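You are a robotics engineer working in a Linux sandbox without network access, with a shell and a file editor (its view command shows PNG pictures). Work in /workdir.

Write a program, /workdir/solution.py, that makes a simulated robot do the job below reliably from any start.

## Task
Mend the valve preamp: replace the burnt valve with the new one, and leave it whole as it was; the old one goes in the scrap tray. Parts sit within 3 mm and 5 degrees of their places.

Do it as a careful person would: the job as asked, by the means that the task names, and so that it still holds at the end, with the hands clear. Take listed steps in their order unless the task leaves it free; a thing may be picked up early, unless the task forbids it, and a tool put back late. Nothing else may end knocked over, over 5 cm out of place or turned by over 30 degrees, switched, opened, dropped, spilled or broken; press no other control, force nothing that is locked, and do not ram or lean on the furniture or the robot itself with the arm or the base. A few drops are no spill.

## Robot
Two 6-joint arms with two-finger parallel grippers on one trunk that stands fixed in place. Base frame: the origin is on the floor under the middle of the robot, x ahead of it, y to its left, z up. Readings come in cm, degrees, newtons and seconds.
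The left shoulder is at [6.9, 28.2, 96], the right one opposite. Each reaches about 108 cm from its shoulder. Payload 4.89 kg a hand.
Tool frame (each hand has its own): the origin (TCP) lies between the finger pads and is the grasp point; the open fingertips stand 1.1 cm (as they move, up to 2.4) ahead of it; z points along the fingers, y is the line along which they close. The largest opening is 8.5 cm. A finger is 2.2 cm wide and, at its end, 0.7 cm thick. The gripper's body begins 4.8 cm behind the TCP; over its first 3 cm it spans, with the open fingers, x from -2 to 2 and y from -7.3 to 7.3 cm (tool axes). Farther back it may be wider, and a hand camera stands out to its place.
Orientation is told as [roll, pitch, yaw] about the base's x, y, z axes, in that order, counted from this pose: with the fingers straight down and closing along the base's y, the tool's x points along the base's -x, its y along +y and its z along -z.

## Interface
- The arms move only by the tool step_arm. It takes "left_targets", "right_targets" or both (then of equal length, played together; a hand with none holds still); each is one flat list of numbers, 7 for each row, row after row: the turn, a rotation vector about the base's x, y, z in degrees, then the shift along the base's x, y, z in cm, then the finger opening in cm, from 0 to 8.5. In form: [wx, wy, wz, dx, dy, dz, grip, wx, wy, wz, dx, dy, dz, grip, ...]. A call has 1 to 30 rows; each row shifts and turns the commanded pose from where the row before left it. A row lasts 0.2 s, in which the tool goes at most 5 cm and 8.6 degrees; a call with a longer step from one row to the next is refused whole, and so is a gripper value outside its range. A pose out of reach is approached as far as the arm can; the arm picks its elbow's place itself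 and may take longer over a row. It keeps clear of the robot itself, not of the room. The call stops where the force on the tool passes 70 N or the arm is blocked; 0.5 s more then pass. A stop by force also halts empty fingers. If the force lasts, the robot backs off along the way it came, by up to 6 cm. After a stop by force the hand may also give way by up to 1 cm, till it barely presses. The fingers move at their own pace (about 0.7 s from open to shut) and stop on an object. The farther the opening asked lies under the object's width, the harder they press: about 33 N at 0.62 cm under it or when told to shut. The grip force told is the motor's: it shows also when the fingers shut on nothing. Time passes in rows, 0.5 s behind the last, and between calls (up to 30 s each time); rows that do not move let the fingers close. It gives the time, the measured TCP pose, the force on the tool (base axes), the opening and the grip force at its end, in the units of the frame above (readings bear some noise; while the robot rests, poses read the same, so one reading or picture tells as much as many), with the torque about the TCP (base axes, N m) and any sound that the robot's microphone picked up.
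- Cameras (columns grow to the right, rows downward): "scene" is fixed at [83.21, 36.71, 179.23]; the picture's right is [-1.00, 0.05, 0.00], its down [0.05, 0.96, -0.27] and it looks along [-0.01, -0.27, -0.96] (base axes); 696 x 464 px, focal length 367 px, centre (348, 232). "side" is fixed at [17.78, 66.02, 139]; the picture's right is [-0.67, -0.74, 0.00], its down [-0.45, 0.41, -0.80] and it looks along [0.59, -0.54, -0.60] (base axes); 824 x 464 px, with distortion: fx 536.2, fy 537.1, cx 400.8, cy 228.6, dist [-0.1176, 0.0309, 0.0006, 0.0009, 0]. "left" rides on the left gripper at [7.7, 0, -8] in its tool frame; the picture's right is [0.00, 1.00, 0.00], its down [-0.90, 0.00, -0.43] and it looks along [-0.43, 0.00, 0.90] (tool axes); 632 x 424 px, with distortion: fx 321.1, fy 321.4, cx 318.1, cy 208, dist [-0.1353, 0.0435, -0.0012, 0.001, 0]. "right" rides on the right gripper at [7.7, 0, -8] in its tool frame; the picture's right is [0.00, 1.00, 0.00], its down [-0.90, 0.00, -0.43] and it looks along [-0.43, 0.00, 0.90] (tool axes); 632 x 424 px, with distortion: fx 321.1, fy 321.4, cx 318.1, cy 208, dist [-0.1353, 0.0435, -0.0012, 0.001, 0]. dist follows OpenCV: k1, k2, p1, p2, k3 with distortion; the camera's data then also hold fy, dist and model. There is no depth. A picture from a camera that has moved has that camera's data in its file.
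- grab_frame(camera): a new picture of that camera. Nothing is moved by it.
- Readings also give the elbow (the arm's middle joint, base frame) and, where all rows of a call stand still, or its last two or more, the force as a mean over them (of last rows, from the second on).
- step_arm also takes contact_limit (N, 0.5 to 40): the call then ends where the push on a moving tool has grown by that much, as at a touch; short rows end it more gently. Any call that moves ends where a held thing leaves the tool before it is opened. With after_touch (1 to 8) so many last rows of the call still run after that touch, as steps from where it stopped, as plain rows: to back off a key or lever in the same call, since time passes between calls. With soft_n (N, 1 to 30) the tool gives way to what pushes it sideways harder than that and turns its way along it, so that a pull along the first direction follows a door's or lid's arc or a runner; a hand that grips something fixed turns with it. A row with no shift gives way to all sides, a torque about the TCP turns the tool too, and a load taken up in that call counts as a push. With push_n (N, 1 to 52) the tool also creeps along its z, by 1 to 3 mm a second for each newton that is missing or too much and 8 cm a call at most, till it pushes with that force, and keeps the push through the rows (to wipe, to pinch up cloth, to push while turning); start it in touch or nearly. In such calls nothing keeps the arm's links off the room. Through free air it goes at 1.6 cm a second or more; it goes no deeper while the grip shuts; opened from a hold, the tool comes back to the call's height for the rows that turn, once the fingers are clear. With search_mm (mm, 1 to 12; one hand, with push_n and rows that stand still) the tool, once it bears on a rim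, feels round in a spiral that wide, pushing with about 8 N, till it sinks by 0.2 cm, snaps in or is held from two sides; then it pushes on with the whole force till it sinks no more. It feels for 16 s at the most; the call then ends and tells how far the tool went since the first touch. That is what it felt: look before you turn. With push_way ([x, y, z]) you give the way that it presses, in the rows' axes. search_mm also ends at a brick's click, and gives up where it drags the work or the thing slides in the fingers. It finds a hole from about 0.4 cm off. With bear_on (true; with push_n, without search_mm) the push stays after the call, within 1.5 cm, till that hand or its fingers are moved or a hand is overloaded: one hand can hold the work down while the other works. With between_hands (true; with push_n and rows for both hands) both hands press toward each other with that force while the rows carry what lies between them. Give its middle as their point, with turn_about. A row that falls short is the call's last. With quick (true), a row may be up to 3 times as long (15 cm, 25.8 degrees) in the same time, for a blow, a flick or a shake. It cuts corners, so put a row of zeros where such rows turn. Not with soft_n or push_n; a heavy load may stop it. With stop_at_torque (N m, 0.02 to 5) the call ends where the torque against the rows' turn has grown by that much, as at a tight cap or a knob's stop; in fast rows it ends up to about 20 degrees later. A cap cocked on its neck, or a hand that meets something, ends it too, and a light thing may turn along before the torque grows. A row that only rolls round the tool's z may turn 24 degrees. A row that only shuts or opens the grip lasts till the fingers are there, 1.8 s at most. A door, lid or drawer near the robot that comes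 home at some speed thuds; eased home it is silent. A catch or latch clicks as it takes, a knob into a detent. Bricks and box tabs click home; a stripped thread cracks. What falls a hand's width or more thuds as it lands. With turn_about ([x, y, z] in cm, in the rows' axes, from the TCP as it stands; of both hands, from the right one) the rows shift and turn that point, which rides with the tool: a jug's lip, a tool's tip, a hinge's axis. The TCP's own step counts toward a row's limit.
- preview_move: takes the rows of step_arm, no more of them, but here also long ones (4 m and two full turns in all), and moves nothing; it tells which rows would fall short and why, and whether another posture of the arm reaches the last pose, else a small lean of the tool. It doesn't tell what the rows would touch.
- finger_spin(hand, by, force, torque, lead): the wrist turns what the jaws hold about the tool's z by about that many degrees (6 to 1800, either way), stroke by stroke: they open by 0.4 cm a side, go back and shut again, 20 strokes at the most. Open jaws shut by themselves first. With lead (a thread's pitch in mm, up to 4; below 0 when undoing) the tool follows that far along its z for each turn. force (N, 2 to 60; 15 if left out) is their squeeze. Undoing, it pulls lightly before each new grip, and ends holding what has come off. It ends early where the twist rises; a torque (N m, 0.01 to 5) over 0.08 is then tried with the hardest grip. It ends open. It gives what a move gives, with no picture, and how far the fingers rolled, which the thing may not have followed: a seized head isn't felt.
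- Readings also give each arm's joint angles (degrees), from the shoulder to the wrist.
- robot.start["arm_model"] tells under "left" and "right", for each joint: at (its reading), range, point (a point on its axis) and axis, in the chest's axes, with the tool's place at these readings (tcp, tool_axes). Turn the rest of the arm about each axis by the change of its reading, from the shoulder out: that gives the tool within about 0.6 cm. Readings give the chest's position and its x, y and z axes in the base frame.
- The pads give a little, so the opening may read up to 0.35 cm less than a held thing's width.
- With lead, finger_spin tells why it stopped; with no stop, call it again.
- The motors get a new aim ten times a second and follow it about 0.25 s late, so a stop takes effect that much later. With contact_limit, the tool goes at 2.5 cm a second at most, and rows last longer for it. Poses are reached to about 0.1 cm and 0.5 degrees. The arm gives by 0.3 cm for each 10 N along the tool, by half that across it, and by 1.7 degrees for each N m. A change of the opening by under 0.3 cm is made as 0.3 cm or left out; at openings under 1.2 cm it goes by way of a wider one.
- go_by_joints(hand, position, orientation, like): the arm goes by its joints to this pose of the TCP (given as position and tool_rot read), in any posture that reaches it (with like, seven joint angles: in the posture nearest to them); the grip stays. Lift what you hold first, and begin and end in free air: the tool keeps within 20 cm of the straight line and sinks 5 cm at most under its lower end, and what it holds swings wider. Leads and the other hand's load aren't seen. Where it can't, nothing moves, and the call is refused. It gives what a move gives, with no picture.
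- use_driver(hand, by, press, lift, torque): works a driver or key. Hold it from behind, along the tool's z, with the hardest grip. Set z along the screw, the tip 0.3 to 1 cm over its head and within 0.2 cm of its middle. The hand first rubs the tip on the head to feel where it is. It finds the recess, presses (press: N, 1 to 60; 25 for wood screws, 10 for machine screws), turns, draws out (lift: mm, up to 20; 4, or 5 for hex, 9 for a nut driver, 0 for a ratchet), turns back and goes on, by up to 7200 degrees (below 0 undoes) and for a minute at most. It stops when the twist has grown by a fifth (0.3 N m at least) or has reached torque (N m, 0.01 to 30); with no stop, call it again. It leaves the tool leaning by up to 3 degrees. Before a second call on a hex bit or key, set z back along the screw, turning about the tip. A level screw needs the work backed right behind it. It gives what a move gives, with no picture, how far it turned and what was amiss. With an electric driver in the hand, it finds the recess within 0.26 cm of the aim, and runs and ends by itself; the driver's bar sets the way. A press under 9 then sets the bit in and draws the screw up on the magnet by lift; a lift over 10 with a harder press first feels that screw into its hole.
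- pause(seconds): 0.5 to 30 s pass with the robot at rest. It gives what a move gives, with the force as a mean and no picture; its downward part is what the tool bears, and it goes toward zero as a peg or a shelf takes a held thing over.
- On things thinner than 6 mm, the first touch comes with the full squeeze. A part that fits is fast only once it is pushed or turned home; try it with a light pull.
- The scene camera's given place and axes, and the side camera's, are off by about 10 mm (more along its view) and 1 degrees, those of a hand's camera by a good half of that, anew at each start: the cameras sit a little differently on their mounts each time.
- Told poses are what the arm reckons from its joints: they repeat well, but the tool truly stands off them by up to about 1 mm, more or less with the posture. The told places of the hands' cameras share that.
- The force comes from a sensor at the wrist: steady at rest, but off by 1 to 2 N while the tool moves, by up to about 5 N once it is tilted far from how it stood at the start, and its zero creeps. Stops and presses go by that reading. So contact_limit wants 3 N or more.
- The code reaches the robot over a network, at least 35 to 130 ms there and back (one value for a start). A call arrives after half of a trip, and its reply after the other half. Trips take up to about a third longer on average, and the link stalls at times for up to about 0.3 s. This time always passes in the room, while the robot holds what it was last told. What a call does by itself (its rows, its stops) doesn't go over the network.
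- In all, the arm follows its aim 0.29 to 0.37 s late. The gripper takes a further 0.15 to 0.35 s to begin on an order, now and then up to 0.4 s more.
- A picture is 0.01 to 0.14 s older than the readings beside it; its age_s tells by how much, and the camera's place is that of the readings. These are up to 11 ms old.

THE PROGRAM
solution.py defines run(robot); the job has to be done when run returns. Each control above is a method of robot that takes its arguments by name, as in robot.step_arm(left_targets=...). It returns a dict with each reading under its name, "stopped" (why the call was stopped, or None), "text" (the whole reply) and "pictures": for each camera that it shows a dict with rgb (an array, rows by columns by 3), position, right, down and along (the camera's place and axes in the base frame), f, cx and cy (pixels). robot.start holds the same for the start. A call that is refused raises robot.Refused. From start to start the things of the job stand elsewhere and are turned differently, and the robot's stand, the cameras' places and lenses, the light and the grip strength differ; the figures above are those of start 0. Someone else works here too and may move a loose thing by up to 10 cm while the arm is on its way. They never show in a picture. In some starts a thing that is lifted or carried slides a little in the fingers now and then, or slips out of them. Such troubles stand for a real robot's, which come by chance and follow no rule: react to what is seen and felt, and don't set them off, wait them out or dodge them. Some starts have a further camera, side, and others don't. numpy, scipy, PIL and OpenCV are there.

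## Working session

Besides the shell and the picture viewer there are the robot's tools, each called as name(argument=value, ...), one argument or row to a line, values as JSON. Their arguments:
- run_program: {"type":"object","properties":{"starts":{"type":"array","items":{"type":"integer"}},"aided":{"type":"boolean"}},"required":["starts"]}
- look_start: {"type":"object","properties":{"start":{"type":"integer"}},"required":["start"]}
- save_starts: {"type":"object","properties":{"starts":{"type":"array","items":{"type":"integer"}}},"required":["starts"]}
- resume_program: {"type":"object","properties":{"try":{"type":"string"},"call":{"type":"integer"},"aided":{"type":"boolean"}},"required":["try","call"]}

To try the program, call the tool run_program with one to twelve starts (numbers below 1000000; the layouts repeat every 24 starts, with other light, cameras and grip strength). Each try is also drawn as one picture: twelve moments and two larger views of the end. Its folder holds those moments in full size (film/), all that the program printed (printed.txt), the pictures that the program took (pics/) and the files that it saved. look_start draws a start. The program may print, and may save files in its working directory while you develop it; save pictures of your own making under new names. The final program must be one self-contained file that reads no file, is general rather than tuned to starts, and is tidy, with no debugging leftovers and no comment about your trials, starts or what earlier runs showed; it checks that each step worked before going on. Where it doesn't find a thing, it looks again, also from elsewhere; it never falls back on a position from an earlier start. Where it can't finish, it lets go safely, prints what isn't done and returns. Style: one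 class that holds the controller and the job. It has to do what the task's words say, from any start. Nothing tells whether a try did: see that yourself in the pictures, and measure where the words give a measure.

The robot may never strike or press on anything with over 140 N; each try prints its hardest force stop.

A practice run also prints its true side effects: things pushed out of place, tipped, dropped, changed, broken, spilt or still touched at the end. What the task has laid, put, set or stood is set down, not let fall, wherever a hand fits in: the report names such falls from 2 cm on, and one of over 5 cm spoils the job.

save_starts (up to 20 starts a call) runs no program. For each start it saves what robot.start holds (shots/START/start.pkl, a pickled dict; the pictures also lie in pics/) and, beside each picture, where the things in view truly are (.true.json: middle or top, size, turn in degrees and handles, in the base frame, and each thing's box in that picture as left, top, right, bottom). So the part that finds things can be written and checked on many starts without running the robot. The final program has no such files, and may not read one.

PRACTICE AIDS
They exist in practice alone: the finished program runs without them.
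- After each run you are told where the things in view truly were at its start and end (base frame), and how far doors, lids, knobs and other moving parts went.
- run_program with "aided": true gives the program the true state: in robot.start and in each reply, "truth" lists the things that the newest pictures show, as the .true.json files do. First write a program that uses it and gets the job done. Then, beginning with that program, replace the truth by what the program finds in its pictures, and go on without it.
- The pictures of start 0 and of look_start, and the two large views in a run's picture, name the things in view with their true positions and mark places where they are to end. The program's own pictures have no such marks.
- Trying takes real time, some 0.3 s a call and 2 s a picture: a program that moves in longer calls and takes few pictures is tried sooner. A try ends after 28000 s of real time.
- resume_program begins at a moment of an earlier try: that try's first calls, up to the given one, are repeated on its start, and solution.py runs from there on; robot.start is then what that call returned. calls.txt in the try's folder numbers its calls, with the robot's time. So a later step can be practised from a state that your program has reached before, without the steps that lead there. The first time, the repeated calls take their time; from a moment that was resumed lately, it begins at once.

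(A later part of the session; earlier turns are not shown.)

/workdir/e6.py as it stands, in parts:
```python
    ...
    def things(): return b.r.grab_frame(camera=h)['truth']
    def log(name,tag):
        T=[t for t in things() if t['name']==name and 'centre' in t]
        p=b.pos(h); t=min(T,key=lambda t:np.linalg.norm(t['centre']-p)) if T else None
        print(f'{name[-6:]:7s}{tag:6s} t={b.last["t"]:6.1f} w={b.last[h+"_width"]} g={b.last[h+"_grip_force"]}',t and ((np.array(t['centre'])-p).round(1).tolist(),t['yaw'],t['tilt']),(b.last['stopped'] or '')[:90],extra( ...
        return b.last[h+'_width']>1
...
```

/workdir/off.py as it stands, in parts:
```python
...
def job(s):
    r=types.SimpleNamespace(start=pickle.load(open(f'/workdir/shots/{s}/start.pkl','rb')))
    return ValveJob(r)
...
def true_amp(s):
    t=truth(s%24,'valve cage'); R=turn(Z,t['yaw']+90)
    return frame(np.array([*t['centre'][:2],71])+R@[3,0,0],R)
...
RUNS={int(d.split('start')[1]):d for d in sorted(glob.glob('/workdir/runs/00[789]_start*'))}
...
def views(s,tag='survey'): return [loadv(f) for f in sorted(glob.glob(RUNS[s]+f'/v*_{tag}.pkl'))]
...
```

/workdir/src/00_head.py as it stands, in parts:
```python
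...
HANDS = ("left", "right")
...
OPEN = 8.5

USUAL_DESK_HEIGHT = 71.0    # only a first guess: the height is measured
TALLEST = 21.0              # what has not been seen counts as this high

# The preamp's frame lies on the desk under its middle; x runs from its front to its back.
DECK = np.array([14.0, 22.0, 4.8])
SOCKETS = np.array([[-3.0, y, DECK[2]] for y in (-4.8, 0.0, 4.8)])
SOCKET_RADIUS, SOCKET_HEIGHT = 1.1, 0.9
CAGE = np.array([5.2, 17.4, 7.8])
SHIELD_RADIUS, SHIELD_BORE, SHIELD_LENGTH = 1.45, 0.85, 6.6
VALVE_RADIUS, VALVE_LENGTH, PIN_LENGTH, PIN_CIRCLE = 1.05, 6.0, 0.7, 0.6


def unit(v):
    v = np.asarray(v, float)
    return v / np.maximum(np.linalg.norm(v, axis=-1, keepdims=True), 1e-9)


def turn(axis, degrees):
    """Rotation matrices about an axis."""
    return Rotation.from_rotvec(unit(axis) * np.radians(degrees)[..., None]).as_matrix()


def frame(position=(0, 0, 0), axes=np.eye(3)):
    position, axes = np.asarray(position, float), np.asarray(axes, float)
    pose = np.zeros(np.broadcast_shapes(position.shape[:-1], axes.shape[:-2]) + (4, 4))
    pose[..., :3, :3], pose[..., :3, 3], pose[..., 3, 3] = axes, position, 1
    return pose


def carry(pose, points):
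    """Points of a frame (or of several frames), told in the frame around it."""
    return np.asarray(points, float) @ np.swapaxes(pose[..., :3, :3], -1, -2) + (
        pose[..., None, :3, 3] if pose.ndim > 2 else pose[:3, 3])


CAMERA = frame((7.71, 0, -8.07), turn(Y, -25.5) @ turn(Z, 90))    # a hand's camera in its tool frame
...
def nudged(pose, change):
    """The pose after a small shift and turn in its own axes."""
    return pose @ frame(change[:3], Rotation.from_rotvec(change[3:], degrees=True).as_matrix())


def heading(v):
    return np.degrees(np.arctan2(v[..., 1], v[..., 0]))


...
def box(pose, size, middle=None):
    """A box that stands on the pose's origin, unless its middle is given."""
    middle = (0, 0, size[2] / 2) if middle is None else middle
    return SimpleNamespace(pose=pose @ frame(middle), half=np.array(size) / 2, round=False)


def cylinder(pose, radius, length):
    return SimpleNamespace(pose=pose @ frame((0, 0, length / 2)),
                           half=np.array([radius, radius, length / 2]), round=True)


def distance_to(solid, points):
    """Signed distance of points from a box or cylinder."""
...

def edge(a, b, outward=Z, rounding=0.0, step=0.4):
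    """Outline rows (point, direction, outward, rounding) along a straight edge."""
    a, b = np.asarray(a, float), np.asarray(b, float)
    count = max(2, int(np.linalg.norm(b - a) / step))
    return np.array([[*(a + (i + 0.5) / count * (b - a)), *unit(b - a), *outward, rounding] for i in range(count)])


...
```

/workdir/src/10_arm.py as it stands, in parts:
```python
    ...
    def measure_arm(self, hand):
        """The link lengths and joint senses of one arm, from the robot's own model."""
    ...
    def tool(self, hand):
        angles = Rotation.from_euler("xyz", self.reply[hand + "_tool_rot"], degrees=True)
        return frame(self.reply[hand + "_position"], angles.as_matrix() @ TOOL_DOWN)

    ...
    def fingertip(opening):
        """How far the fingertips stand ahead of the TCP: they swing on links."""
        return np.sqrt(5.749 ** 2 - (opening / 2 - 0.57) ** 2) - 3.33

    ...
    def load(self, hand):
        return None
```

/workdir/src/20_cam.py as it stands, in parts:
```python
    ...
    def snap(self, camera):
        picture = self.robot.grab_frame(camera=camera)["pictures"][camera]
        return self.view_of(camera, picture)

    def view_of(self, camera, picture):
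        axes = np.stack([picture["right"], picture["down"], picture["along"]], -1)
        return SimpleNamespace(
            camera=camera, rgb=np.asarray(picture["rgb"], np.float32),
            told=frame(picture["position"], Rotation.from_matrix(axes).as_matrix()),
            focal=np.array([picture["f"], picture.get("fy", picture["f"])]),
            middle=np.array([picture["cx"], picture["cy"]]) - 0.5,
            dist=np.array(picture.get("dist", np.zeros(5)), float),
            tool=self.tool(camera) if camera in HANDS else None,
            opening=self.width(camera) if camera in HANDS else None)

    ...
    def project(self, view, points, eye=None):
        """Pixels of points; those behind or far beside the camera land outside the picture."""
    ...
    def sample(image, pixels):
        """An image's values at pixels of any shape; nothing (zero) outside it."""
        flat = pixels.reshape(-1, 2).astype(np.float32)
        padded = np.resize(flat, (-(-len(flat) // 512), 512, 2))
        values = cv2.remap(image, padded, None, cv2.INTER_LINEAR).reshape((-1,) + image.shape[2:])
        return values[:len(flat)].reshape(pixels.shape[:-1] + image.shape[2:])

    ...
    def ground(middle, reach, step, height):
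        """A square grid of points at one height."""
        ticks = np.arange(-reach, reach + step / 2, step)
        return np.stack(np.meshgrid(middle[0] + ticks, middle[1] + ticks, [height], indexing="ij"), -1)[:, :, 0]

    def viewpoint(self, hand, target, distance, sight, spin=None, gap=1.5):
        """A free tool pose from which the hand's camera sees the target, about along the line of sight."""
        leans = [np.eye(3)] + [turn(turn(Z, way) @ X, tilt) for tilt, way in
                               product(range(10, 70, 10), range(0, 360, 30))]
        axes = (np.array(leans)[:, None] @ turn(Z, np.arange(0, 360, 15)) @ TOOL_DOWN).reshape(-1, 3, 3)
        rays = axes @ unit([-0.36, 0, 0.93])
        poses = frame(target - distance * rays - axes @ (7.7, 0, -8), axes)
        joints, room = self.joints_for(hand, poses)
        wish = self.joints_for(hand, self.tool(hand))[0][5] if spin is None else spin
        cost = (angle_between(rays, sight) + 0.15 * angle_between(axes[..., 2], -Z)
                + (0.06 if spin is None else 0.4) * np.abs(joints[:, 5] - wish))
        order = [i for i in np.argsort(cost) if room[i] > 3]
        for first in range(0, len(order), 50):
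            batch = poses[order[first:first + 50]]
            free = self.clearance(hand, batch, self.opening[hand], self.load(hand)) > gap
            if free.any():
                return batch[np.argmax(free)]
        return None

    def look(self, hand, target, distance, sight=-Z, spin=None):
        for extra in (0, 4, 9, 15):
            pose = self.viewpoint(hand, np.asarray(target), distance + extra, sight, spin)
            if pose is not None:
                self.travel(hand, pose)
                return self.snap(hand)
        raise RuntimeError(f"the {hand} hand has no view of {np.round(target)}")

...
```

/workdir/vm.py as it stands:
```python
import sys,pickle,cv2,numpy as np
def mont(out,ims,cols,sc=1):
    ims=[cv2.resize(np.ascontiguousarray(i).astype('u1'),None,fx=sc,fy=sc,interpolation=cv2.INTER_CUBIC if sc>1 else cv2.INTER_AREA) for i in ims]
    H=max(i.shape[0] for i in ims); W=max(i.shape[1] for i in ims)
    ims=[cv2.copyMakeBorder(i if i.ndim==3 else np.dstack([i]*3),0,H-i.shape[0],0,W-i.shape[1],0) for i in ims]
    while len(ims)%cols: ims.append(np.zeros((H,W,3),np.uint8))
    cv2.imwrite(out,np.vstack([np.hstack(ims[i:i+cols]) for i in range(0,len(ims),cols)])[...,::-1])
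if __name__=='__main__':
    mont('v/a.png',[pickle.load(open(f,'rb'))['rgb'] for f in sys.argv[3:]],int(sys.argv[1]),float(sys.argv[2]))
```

View /workdir/v/a.png

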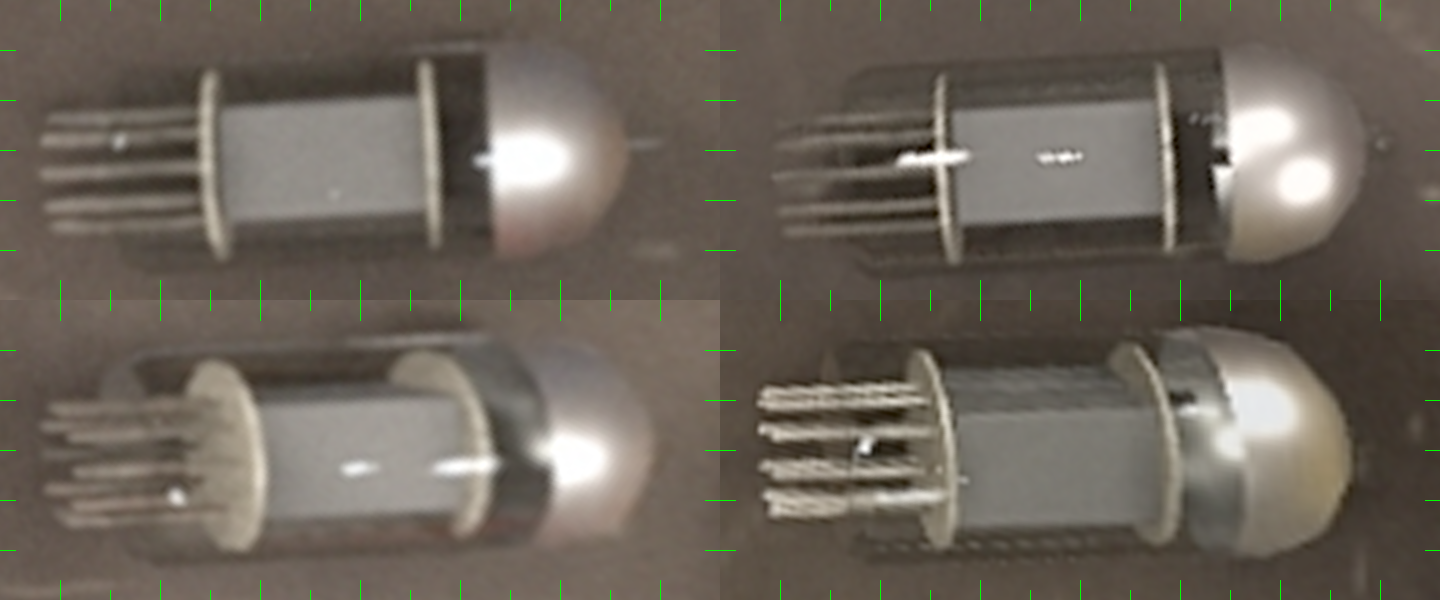

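```bash
cd /workdir && python3 - <<'E'
s=open('src/00_head.py').read()
a=s.index('USUAL_DESK_HEIGHT'); b=s.index('def unit(')
s=s[:a]+'''USUAL_DESK_HEIGHT = 71.0    # only a first guess: the height is measured
TALLEST = 21.0              # what has not been seen counts as this high

# The preamp's frame lies on the desk under its middle; x runs from its front to its back.
DECK = np.array([13.9, 21.9, 4.8])
SOCKETS = np.array([[-3.0, y, DECK[2]] for y in (-4.8, 0.0, 4.8)])
SOCKET_RADIUS, SOCKET_HEIGHT = 1.15, 0.9
VALVE_SEAT = 0.2            # height of a seated valve's pin tips over the deck
CAGE = np.array([5.2, 17.4, 7.8])
CAGE_BARS = np.arange(-7.8, 6.7, 1.2)
SHIELD = np.array([2.9, 2.9, 6.6])
SHIELD_BORE = 0.81
VALVE = np.array([2.1, 2.1, 6.0])
TRAY = np.array([9.0, 11.0, 2.6])
TRAY_FLOOR = 0.4


'''+s[b:]
a=s.index('def edge(')
s=s[:a]+'''def facing(poses, point):
    """Poses of a round thing, spun about its axis till x looks toward a point."""
    axis = poses[..., :3, 2]
    side = unit(np.cross(axis, point - poses[..., :3, 3]))
    return frame(poses[..., :3, 3], np.stack([np.cross(side, axis), side, axis], -1))


# An outline has a row for each of its points: place, direction, outward, and the radius by which
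# a rounded edge bulges from that place.

def edge(a, b, outward=Z, rounding=0.0, step=0.4):
    a, b = np.asarray(a, float), np.asarray(b, float)
    count = max(2, int(np.linalg.norm(b - a) / step))
    return np.array([[*(a + (i + 0.5) / count * (b - a)), *unit(b - a), *outward, rounding] for i in range(count)])


def arc(middle, radius, count, span=360):
    """A level circle, or the part of it that faces +x."""
    spokes = turn(Z, ((np.arange(count) + 0.5) / count - 0.5) * span) @ X
    return np.hstack([middle + radius * spokes, np.cross(Z, spokes), spokes, np.zeros((count, 1))])


def rectangle(middle, size, rounding=0.0, step=0.4):
    """The edges round the top of a box, without its corners."""
    half = np.array([size[0] / 2 - rounding, size[1] / 2 - rounding, 0])
    corners = [middle + half * (x, y, 0) - rounding * Z for x, y in ((1, 1), (-1, 1), (-1, -1), (1, -1))]
    return np.vstack([edge(a + 0.08 * (b - a), b - 0.08 * (b - a), unit(np.cross(b - a, Z)) + Z, rounding, step)
                      for a, b in zip(corners, corners[1:] + corners[:1])])


def flanks(low, high, radius, step):
    """The two sides of a cylinder that is seen from +x."""
    return np.vstack([edge(low * Z, high * Z, side * Y, radius, step) for side in (-1, 1)])


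def valve_outline():
    """Pins, two mica discs with the plate between them, and the dome."""
    spokes = turn(X, np.linspace(-100, 100, 11)) @ Z
    dome = np.hstack([np.tile(4.75 * Z, (11, 1)), np.cross(X, spokes), spokes, np.full((11, 1), 1.04)])
    return np.vstack([flanks(0.1, 1.3, 0.58, 0.29), arc(1.66 * Z, 0.92, 9, 190), flanks(2.2, 3.3, 0.64, 0.36),
                      arc(3.81 * Z, 0.92, 9, 190), arc(4.39 * Z, 1.04, 7, 150), dome])


def shield_outline():
    top, radius = SHIELD[2] * Z, SHIELD[0] / 2
    return np.vstack([arc(top, radius, 18), arc(top, SHIELD_BORE, 16), flanks(0.3, 6.3, radius, 0.9),
                      arc(0 * Z, radius, 8, 170)])


def cage_outline():
    """The frame and bars of the top, and the upright corners."""
    x, y, top = CAGE * (0.5, 0.5, 1)
    return np.vstack([rectangle((top - 0.05) * Z, CAGE - 0.2, step=0.7)]
                     + [edge((0.5 - x, at, top - 0.1), (x - 0.5, at, top - 0.1), step=1.3) for at in CAGE_BARS]
                     + [edge((i * x, j * y, 0.5), (i * x, j * y, top - 0.5), step=1.3)
                        for i, j in product((-1, 1), repeat=2)])


def preamp_outline():
    """The edges that show sharply from all sides: deck, panel, shields, choke and capacitor."""
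    return np.vstack([rectangle(DECK[2] * Z, DECK, 0.1), edge((-7, -10, 0.67), (-7, 10, 0.67), step=0.7),
                      rectangle((4.65, -2.04, 8.29), (3.15, 3.84)), arc((4.56, -7.81, 9.32), 1.28, 24)]
                     + [arc(socket + SHIELD[2] * Z, radius, 24)
                        for socket, radius in product(SOCKETS, (1.47, SHIELD_BORE))])


def preamp_solids(pose):
    """The chassis and what is fixed on it."""
    deck = pose @ frame(DECK[2] * Z)
    return ([box(pose, DECK), box(deck @ frame((4.5, 5.5, 0)), (3.7, 6.1, 5.0)),
             box(deck @ frame((4.65, -2.04, 0)), (3.2, 3.9, 3.5)), cylinder(deck @ frame((4.56, -7.81, 0)), 1.3, 4.55)]
            + [box(deck @ frame((-3, y, 0)), (4.5, 0.7, 1.3)) for y in (-7.9, 7.9)])


class ValveJob:
    """The controller of both arms and the job that it does."""

    def __init__(self, robot):
        self.robot = robot
        self.reply = robot.start
        self.arms = {hand: self.measure_arm(hand) for hand in HANDS}
        self.opening = {hand: OPEN for hand in HANDS}
        self.mount = {camera: np.zeros(6) for camera in HANDS + ("scene",)}
        self.held = {hand: None for hand in HANDS}
        self.sounds = []
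        self.views = []
        self.desk = USUAL_DESK_HEIGHT
        self.amp = None
        self.fixed = []
        self.map = None
        self.cage = self.make_part("cage", CAGE, cage_outline())
        self.shield = self.make_part("shield", SHIELD, shield_outline())
        self.burnt = self.make_part("burnt valve", VALVE, valve_outline())
        self.new = self.make_part("new valve", VALVE, valve_outline())
        self.tray = self.make_part("scrap tray", TRAY, np.vstack(
            [rectangle(TRAY[2] * Z, TRAY - inset, step=0.7) for inset in (0.1, 0.7)]))
        self.parts = self.cage, self.shield, self.burnt, self.new, self.tray

    @staticmethod
    def make_part(name, size, outline):
        """A loose thing; its pose is None while it is in a hand or lost."""
        return SimpleNamespace(name=name, size=size, outline=outline, round=size[0] == size[1], pose=None, seat=None)
'''
open('src/00_head.py','w').write(s)

s=open('src/20_cam.py').read()
s=s.replace('''        picture = self.robot.grab_frame(camera=camera)["pictures"][camera]
''','''        self.reply = self.robot.pause(seconds=0.6)
        picture = self.robot.grab_frame(camera=camera)["pictures"][camera]
''')
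s=s.replace('''        return SimpleNamespace(
            camera=camera, rgb=np.asarray(picture["rgb"], np.float32),
            told=frame(picture["position"], Rotation.from_matrix(axes).as_matrix()),
''','''        told = frame(picture["position"], Rotation.from_matrix(axes).as_matrix())
        return SimpleNamespace(
            camera=camera, rgb=np.asarray(picture["rgb"], np.float32), told=told,
''')
s=s.replace("tool=self.tool(camera) if","tool=told @ np.linalg.inv(CAMERA) if").replace("SHIELD_LENGTH","SHIELD[2]").replace("axes @ (7.7, 0, -8)","axes @ CAMERA[:3, 3]")
open('src/20_cam.py','w').write(s)
E
cat > src/25_fit.py <<'E'

    # ------------------------------------------------------------------ matching outlines

    def uncovered(self, view):
        """The pixels that the camera's own fingers and palm leave free."""
        free = np.zeros(view.rgb.shape[:2], np.uint8)
        free[3:-3, 3:-3] = 1
        if view.tool is not None:
            tip, pad = self.fingertip(view.opening), view.opening / 2
            for side, block in product((-1, 1), (((-1.1, 1.1), (pad, pad + 1.4), (tip, tip - 4)),
                                                 ((-2, 2.1), (pad - 0.1, pad + 3.4), (tip - 3.9, tip - 6.5)),
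                                                 ((-2, 2.1), (0, pad + 1), (-4.6, -7)))):
                corners = carry(view.tool, np.array(list(product(*block))) * (1, side, 1))
                cv2.fillConvexPoly(free, cv2.convexHull(self.project(view, corners).round().astype(np.int32)), 0)
        return cv2.erode(free, np.ones((3, 3))).astype(np.float32)

    def in_sight(self, view, points, solids=()):
        seen = self.sample(self.uncovered(view), self.project(view, points)) > 0.99
        if solids and seen.any():
            back = unit(self.eye(view)[:3, 3] - points[seen])
            rays = points[seen] + np.geomspace(0.25, 16, 22)[:, None, None] * back
            seen[seen] = np.min([distance_to(solid, rays).min(axis=0) for solid in solids], axis=0) > -0.15
        return seen

    @staticmethod
    def tones(rgb):
        """Brightness and hue on a scale where grain is even; a change of hue counts for more."""
        root = np.sqrt(rgb + 4)
        grey = root.mean(axis=-1, keepdims=True)
        return np.concatenate([grey, 1.7 * (root - grey)], axis=-1)

    def edge_field(self, view, blur):
        """For each pixel the direction of its edge, as a vector of twice the angle and a length up to one."""
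        tone = cv2.GaussianBlur(self.tones(view.rgb), (0, 0), 0.9) * np.float32([1, 0.6, 0.6, 0.6])
        dx, dy = (cv2.Sobel(tone, -1, *order) / 8 for order in ((1, 0), (0, 1)))
        field = np.dstack([np.sum(dx * dx - dy * dy, axis=-1), np.sum(2 * dx * dy, axis=-1)])
        field *= (self.uncovered(view) / (np.sum(dx * dx + dy * dy, axis=-1) + 0.05))[..., None]
        return cv2.GaussianBlur(field, (0, 0), blur)

    def scores(self, views, part, poses, slack):
        """How well the part's outline runs along the pictures' edges at each pose, give or take slack cm."""
        points = (part.outline[:, :3] + part.outline[:, 9:] * part.outline[:, 6:9]).T.astype(np.float32)
        along = part.outline[:, 3:6].T.astype(np.float32)
        total, count = np.zeros(len(poses)), np.zeros(len(poses))
        for view in views:
            eye, middles = self.eye(view), carry(poses, [part.size[2] / 2 * Z])[:, 0]
            seen = np.flatnonzero(self.in_sight(view, middles))
            if len(seen) == 0:
                continue
            scale = view.focal[0] / np.median(np.linalg.norm(middles[seen] - eye[:3, 3], axis=1))
            field = self.edge_field(view, max(0.5, slack * scale))
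            for chunk in np.array_split(seen, 1 + len(seen) // 800):
                local = np.linalg.inv(eye) @ (facing(poses[chunk], eye[:3, 3]) if part.round else poses[chunk])
                axes, origin = (local[:, :3, i].astype(np.float32).swapaxes(0, 1) for i in (slice(3), slice(3, 4)))
                (x, y, z), (u, v, w) = axes @ points + origin, axes @ along
                x, y = x / z, y / z
                u, v, spread = u - x * w, v - y * w, np.minimum(x * x + y * y, 4)
                spread = 1 + spread * (float(view.dist[0]) + float(view.dist[1]) * spread)
                columns, rows = (float(f) * spread * at + float(c) for f, at, c in zip(view.focal, (x, y), view.middle))
                found = cv2.remap(field, columns, rows, cv2.INTER_LINEAR)
                total[chunk] += np.mean((found[..., 0] * (v * v - u * u) - found[..., 1] * 2 * u * v)
                                        / (u * u + v * v + 1e-6), axis=1)
            count[seen] += 1
        return total / np.maximum(count, len(views) / 2)

    def contour(self, view, outline, pose):
        """Where an outline's points lie for this camera, and their directions."""
        points = carry(pose, outline[:, :3])
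        along, outward = outline[:, 3:6] @ pose[:3, :3].T, outline[:, 6:9] @ pose[:3, :3].T
        across = unit(np.cross(along, points - self.eye(view)[:3, 3]))
        across *= np.where(np.sum(across * outward, axis=1) < 0, -1, 1)[:, None]
        return points + outline[:, 9:] * across, along

    def finger_outline(self, opening):
        """The light side faces of both fingers, in the tool frame."""
        tip, pad = self.fingertip(opening), opening / 2
        lines = [((y, -0.5), (y, -3.4)) for y in (0.1, 0.62)] + [((0.2, z), (0.52, z)) for z in (-0.27, -3.69)]
        return np.vstack([edge(*((1.1, side * (pad + y), tip + z) for y, z in line), step=0.08 + 0.3 * (i < 2))
                          for side in (-1, 1) for i, line in enumerate(lines)])

    def best_slide(self, view, pixels, normal, slide):
        """The shift in the picture that lays most of an outline on edges."""
        tone = cv2.GaussianBlur(self.tones(view.rgb), (0, 0), 1.2)
        shifts = self.ground((0, 0), slide, max(1.0, slide / 20), 0)[..., :2].reshape(-1, 1, 2)
        change = self.sample(tone, pixels + shifts + 1.5 * normal) - self.sample(tone, pixels + shifts - 1.5 * normal)
        return shifts[np.argmax(np.minimum(np.linalg.norm(change, axis=-1), 1.0).sum(axis=1))]

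    def match_edges(self, view, points, along, slide, reach):
        """For each point: the nearest strong edge across its line, that line's normal, the edge's weight."""
        pixels = self.project(view, points)
        ahead = unit(self.project(view, points + 0.01 * along) - pixels)
        normal = ahead[:, ::-1] * (1, -1)
        if slide:
            pixels = pixels + self.best_slide(view, pixels, normal, slide)
        steps = np.arange(-reach - 1, reach + 1.01, 0.5)
        comb = (pixels[:, None, None] + steps[:, None, None] * normal[:, None, None]
                + np.arange(-2, 3)[:, None] * ahead[:, None, None])
        tone = self.tones(self.sample(view.rgb, comb).mean(axis=2))
        strength, steps = np.linalg.norm(tone[:, 2:] - tone[:, :-2], axis=-1), steps[1:-1]
        peaks = (strength[:, 1:-1] >= strength[:, :-2]) & (strength[:, 1:-1] >= strength[:, 2:])
        merit = peaks * np.sqrt(strength[:, 1:-1]) * np.exp(-0.5 * (steps[1:-1] / (0.8 * reach)) ** 2)
        best, row = np.argmax(merit, axis=1) + 1, np.arange(len(points))
        before, at, after = (strength[row, best + i] for i in (-1, 0, 1))
        offset = steps[best] + 0.25 * (after - before) / np.maximum(2 * at - before - after, 1e-6)
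        weight = np.clip((at - 0.12) / 0.5, 0, 1) * peaks.any(axis=1)
        return pixels + np.clip(offset, -reach, reach)[:, None] * normal, normal, weight

    def fit(self, views, thing, pose, free, rounds, solids=(), calibrate=(), axes=np.eye(3)):
        """Move a thing, and the named cameras on their mounts, till its outline lies on edges in the views.

        free tells how far it may be off along and about the axes. Each round tells how many pixels
        the whole outline may slide, and how far each point then looks for its edge.
        Gives the pose and the share of the outline that found an edge."""
        free, pivot = np.asarray(free, float), frame(carry(pose, thing.size[2] / 2 * Z), axes)
        loose, within, change, share = np.flatnonzero(free), np.linalg.inv(pivot) @ pose, np.zeros(6), 0.0
        for slide, reach in rounds:
            matches = []
            for view in views:
                points, along = self.contour(view, thing.outline, facing(pose, self.eye(view)[:3, 3]) if thing.round else pose)
                seen = self.in_sight(view, points, solids)
                if seen.any():
                    matches.append((view, True, carry(np.linalg.inv(pose), points[seen]),
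                                    *self.match_edges(view, points[seen], along[seen], slide, reach)))
                if view.camera in calibrate and view.tool is not None:
                    points, along = self.contour(view, self.finger_outline(view.opening), view.tool)
                    matches.append((view, False, points, *self.match_edges(view, points, along, slide, reach)))
            if not matches:
                return pose, 0.0

            def misfit(values):
                change[loose] = values[:len(loose)]
                self.mount.update(zip(calibrate, values[len(loose):].reshape(-1, 6).copy()))
                moved = nudged(pivot, change) @ within
                return np.concatenate(
                    [weight * np.sum((self.project(view, carry(moved, at) if moves else at) - found) * normal, axis=1)
                     for view, moves, at, found, normal, weight in matches]
                    + [0.3 * change[loose] / free[loose]] + [0.3 * self.mount[camera] for camera in calibrate])

            guess = np.concatenate([change[loose]] + [self.mount[camera] for camera in calibrate])
            result = least_squares(misfit, guess, loss="cauchy", f_scale=0.15 + 0.15 * reach + 0.1 * slide, max_nfev=15)
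            weights = np.concatenate([match[-1] for match in matches])
            errors = np.abs(misfit(result.x)[:len(weights)])
            share = np.mean((weights > 0.3) & (errors < weights))
            pose = nudged(pivot, change) @ within
        return pose, share
E
cat > src/30_survey.py <<'E'

    # ------------------------------------------------------------------ the survey

    def survey(self):
        """Look at the preamp and the desk round it from several sides with each hand."""
        for hand in HANDS:
            out = unit((self.amp[:3, 3] - self.arms[hand].base) * (1, 1, 0))
            aside = np.cross(out, Z) * self.arms[hand].sense
            middle = carry(self.amp, (0, 0, DECK[2]))
            for shift, sight, spin in ((6 * aside - 3 * out, 0.9 * out, 0), (3 * aside, 0.3 * out + 0.4 * aside, -80),
                                       (8 * aside + 3 * out, 0.3 * out, 0), (6 * aside, 0.2 * out - 0.4 * aside, 80),
                                       (5 * aside, 0 * out, 160)):
                self.views.append(self.look(hand, middle + shift, 36, sight - Z, spin * self.arms[hand].sense))

    def calibrate(self):
        """Measure the preamp's pose, and how the hands' cameras sit, from its edges and the fingers'."""
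        sharp = SimpleNamespace(outline=preamp_outline(), size=DECK, round=False)
        rough = SimpleNamespace(outline=np.vstack([sharp.outline, rectangle(SOCKETS[1] + CAGE[2] * Z, CAGE)]),
                                size=DECK, round=False)
        for thing, rounds in ((rough, ((56, 6),)), (rough, ((24, 5), (10, 4))), (sharp, ((4, 3), (0, 2), (0, 1.5)))):
            hiding = preamp_solids(self.amp) + [box(self.amp @ frame(SOCKETS[1]), CAGE - (0, 0, 1.3))]
            self.amp, share = self.fit(self.views, thing, self.amp, (2, 2, 1, 0, 0, 3), rounds, hiding, HANDS)
        self.desk = self.amp[2, 3]
        return share
E
cat > t/t2.py <<'E'
from off import *
out={}
for s in sorted(RUNS):
    j=job(s); j.views=views(s); t=time.time()
    j.amp=pickle.load(open(RUNS[s]+'/amp.pkl','rb')) if s not in (36,39) else true_amp(s)@frame((3,-3,0),turn(Z,4))
    sh=j.calibrate(); T=j.amp
    D=np.linalg.inv(true_amp(s))@T
    print(s,round(sh,2),D[:3,3],round(float(heading(D[:3,0])),2),round(time.time()-t,1),end=' | ' if len(out)%2==0 else '\n')
    out[s]=(T,j.mount)
pickle.dump(out,open('t/cal.pkl','wb'))
E
./py t/t2.py
```

```text
0 0.89 [-0.    0.1  -0.05] -0.18 2.8 | 4 0.88 [ 0.11  0.03 -0.01] 0.11 2.3
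9 0.9 [-0.08 -0.08 -0.1 ] -0.14 2.7 | 16 0.85 [-0.04  0.02  0.02] 0.53 2.4
17 0.88 [0.04 0.1  0.07] -0.1 2.4 | 18 0.87 [-0.02 -0.04 -0.07] 0.1 3.0
19 0.87 [ 0.04 -0.08 -0.01] -0.21 2.4 | 20 0.91 [ 0.04  0.06 -0.03] -0.17 2.4
21 0.88 [-0.06 -0.13  0.03] 0.1 2.2 | 22 0.86 [-0.04 -0.02 -0.03] 0.42 2.4
23 0.92 [ 0.01 -0.09  0.05] 0.17 2.5 | 25 0.89 [-0.03 -0.03  0.02] -0.08 2.7
26 0.88 [ 0.04 -0.06  0.01] 0.14 2.3 | 27 0.87 [-0.01  0.05 -0.04] 0.16 2.4
29 0.91 [-0.03 -0.04 -0.07] -0.1 2.5 | 30 0.88 [-0.03  0.11 -0.01] -0.23 2.7
31 0.87 [ 0.09 -0.16 -0.02] -0.0 2.3 | 32 0.9 [-0.03 -0.08  0.01] 0.18 2.3
34 0.91 [ 0.02  0.05 -0.03] -0.06 2.3 | 35 0.88 [ 0.08 -0.03 -0.08] 0.01 2.3
36 0.73 [ 0.01 -0.06  0.01] -0.02 2.7 | 37 0.9 [ 0.01  0.1  -0.01] -0.02 2.4
38 0.89 [0.09 0.04 0.01] -0.32 2.6 | 39 0.89 [ 0.02  0.09 -0.01] -0.05 2.3
```

```bash
cd /workdir && cat > src/35_map.py <<'E'

    # ------------------------------------------------------------------ the map of the desk

    def bare(self, view):
        """The pixels that have the colour of the desk's top."""
        logs = np.log(cv2.medianBlur(cv2.GaussianBlur(view.rgb, (0, 0), 0.8), 5) + 6)
        around = self.ground(self.amp[:3, 3], 26, 0.5, self.desk).reshape(-1, 3)
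        around = around[distance_to(box(self.amp, DECK), around) > 2]
        around = around[self.in_sight(view, around, self.fixed)]
        if len(around) < 300:
            return np.zeros(logs.shape[:2], np.float32)
        change = logs - np.median(self.sample(logs, self.project(view, around)), axis=0)
        grey = change.mean(axis=-1)
        hue = np.linalg.norm(change - grey[..., None], axis=-1)
        other = ((hue > 0.12) | (grey > 0.55) | (grey < -0.9)).astype(np.uint8)
        other = cv2.morphologyEx(other, cv2.MORPH_OPEN, np.ones((2, 2)))
        return 1 - cv2.morphologyEx(other, cv2.MORPH_CLOSE, np.ones((7, 7))).astype(np.float32)

    def silhouettes(self, view, solids):
        covered = np.zeros(view.rgb.shape[:2], np.float32)
        for solid in solids:
            rim = turn(Z, np.arange(0, 360, 30)) @ X if solid.round else np.array(list(product((-1, 1), (-1, 1), [0])))
            corners = carry(solid.pose, np.vstack([rim + Z, rim - Z]) * (solid.half + 0.25))
            if np.all((corners - self.eye(view)[:3, 3]) @ self.eye(view)[:3, 2] > 1):
                cv2.fillConvexPoly(covered, cv2.convexHull(self.project(view, corners).round().astype(np.int32)), 1)
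        return covered

    def start_map(self):
        """Lay a grid over the desk and mark where its top shows bare in nearly all views."""
        step = 0.3
        cells = self.ground(self.amp[:3, 3], 48, step, self.desk)
        seen = np.array([self.in_sight(view, cells[::3, ::3], self.known()) for view in self.views])
        bare = np.array([self.sample(self.bare(view), self.project(view, cells[::3, ::3])) > 0.5 for view in self.views])
        top = ndimage.binary_opening((seen & bare).sum(axis=0) > np.maximum(0.75 * seen.sum(axis=0), 1), np.ones((3, 3)))
        labels = ndimage.label(top)[0]
        top = labels == 1 + np.argmax(np.bincount(labels.ravel())[1:])
        desk = cv2.fillConvexPoly(np.zeros(cells.shape[:2], np.uint8), 3 * cv2.convexHull(np.argwhere(top)[:, ::-1]), 1)
        levels = np.concatenate([np.arange(0.3, 4, 0.4), np.arange(4.5, TALLEST + 1, 1.5)])
        self.map = SimpleNamespace(cells=cells, step=step, levels=levels, desk=desk > 0, top=top,
                                   full=np.ones((len(levels),) + cells.shape[:2], bool))
        self.carve(self.views)

    def carve(self, views):
        """Clear the space through which the views see bare desk or known things."""
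        grid = self.map
        for view in views:
            clear = np.maximum(self.bare(view), self.silhouettes(view, self.known())) * self.uncovered(view)
            for full, level in zip(grid.full, grid.levels):
                full[full] = self.sample(clear, self.project(view, grid.cells[full] + level * Z)) < 0.5
        tops = np.append(0, grid.levels + np.gradient(grid.levels) / 2)
        grid.height = tops[np.cumprod(grid.full, axis=0).sum(axis=0)]
E
cat >> src/10_arm.py <<'E'

    def known(self):
        return self.fixed + [box(self.amp@frame(SOCKETS[1]),CAGE)]
E
cat > t/t9.py <<'E'
from off import *
C=pickle.load(open('t/cal.pkl','rb'))
ims=[]
for s in map(int,sys.argv[1:]):
    j=job(s); j.views=views(s); j.amp,j.mount=C[s]; j.desk=j.amp[2,3]; j.fixed=preamp_solids(j.amp); t=time.time()
    j.start_map(); print(time.time()-t)
    h=cv2.applyColorMap((np.sqrt(j.map.height/22)*255).clip(0,255).astype('u1'),cv2.COLORMAP_TURBO)[...,::-1].copy()
    h[~j.map.desk]//=2
    o=np.ma.median(np.ma.array([j.sample(v.rgb,j.project(v,j.map.cells)) for v in j.views],mask=[np.repeat(~j.in_sight(v,j.map.cells)[...,None],3,2) for v in j.views]),axis=0).filled(0)
    v=j.views[7]; b=v.rgb.copy(); b[...,1]+=60*j.bare(v)
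    ims+=[o[::-1,::-1],h[::-1,::-1],cv2.resize(b.clip(0,255),None,fx=.508,fy=.508)]
mont('v/a.png',ims,6,.8)
E
./py t/t9.py 0 4 16 21 30 32 35 37
```

```text
1.6791174411773682
1.4640612602233887
1.2791953086853027
1.2884657382965088
1.3508131504058838
1.3178069591522217
1.2588105201721191
1.2785718441009521
```

View /workdir/v/a.png

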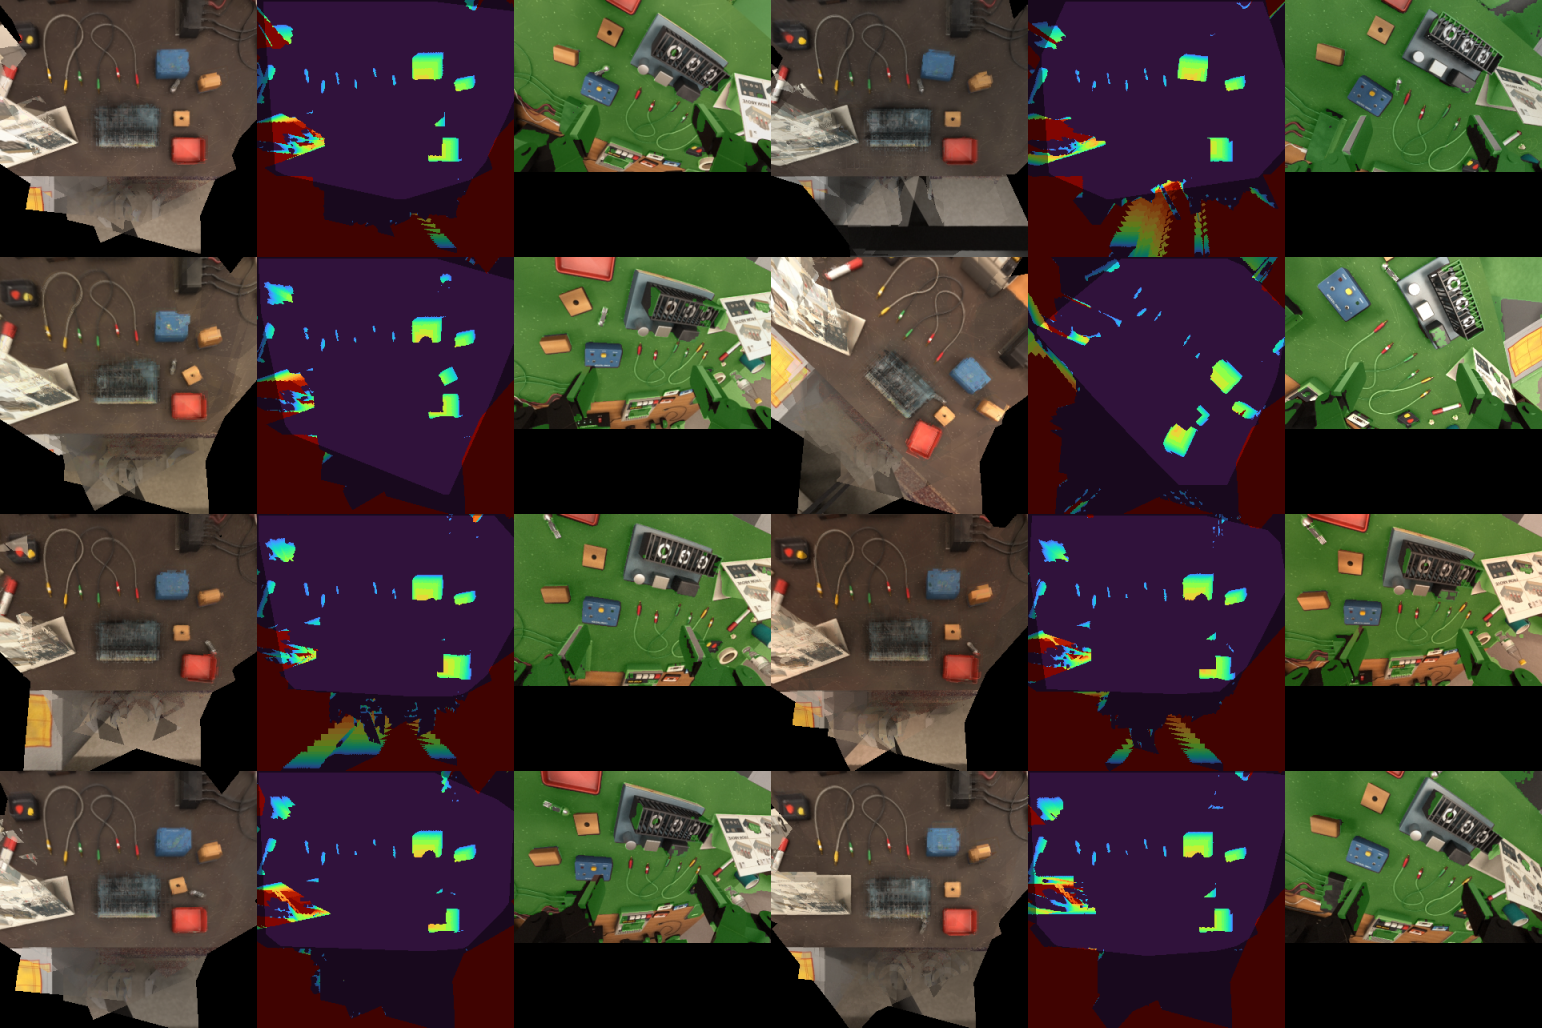

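```bash
cd /workdir && cat > t/t10.py <<'E'
from off import *
C=pickle.load(open('t/cal.pkl','rb'))
ims=[]
for s in sorted(RUNS):
    j=job(s); j.views=views(s); j.amp,j.mount=C[s]; j.desk=j.amp[2,3]; j.fixed=preamp_solids(j.amp)
    cells=carry(j.amp,j.ground((0,0),40,.5,0))[25:115]
    D=[];S=[]
    for v in j.views:
        logs=np.log(cv2.medianBlur(cv2.GaussianBlur(v.rgb,(0,0),.8),5)+6)
        seen=j.in_sight(v,cells,j.known()); o=j.sample(logs,j.project(v,cells))
        near=seen&(distance_to(box(j.amp,DECK),cells)<10)
        D.append(o-np.median(o[near],0)); S.append(seen)
    D=np.array(D); S=np.array(S); D[~S]=np.nan
    g=D.mean(-1); h=np.linalg.norm(D-g[...,None],axis=-1)
    import warnings; warnings.simplefilter('ignore')
    im=np.dstack([np.nanmedian(h,0)*1500,np.abs(np.nanmedian(g,0))*350,np.nanstd(g,0)*1000])
    ims.append(np.nan_to_num(im,nan=255).clip(0,255)[::-1,::-1])
mont('v/a.png',ims,6,1.6)
E
./py t/t10.py
```

```text
(no output)
```

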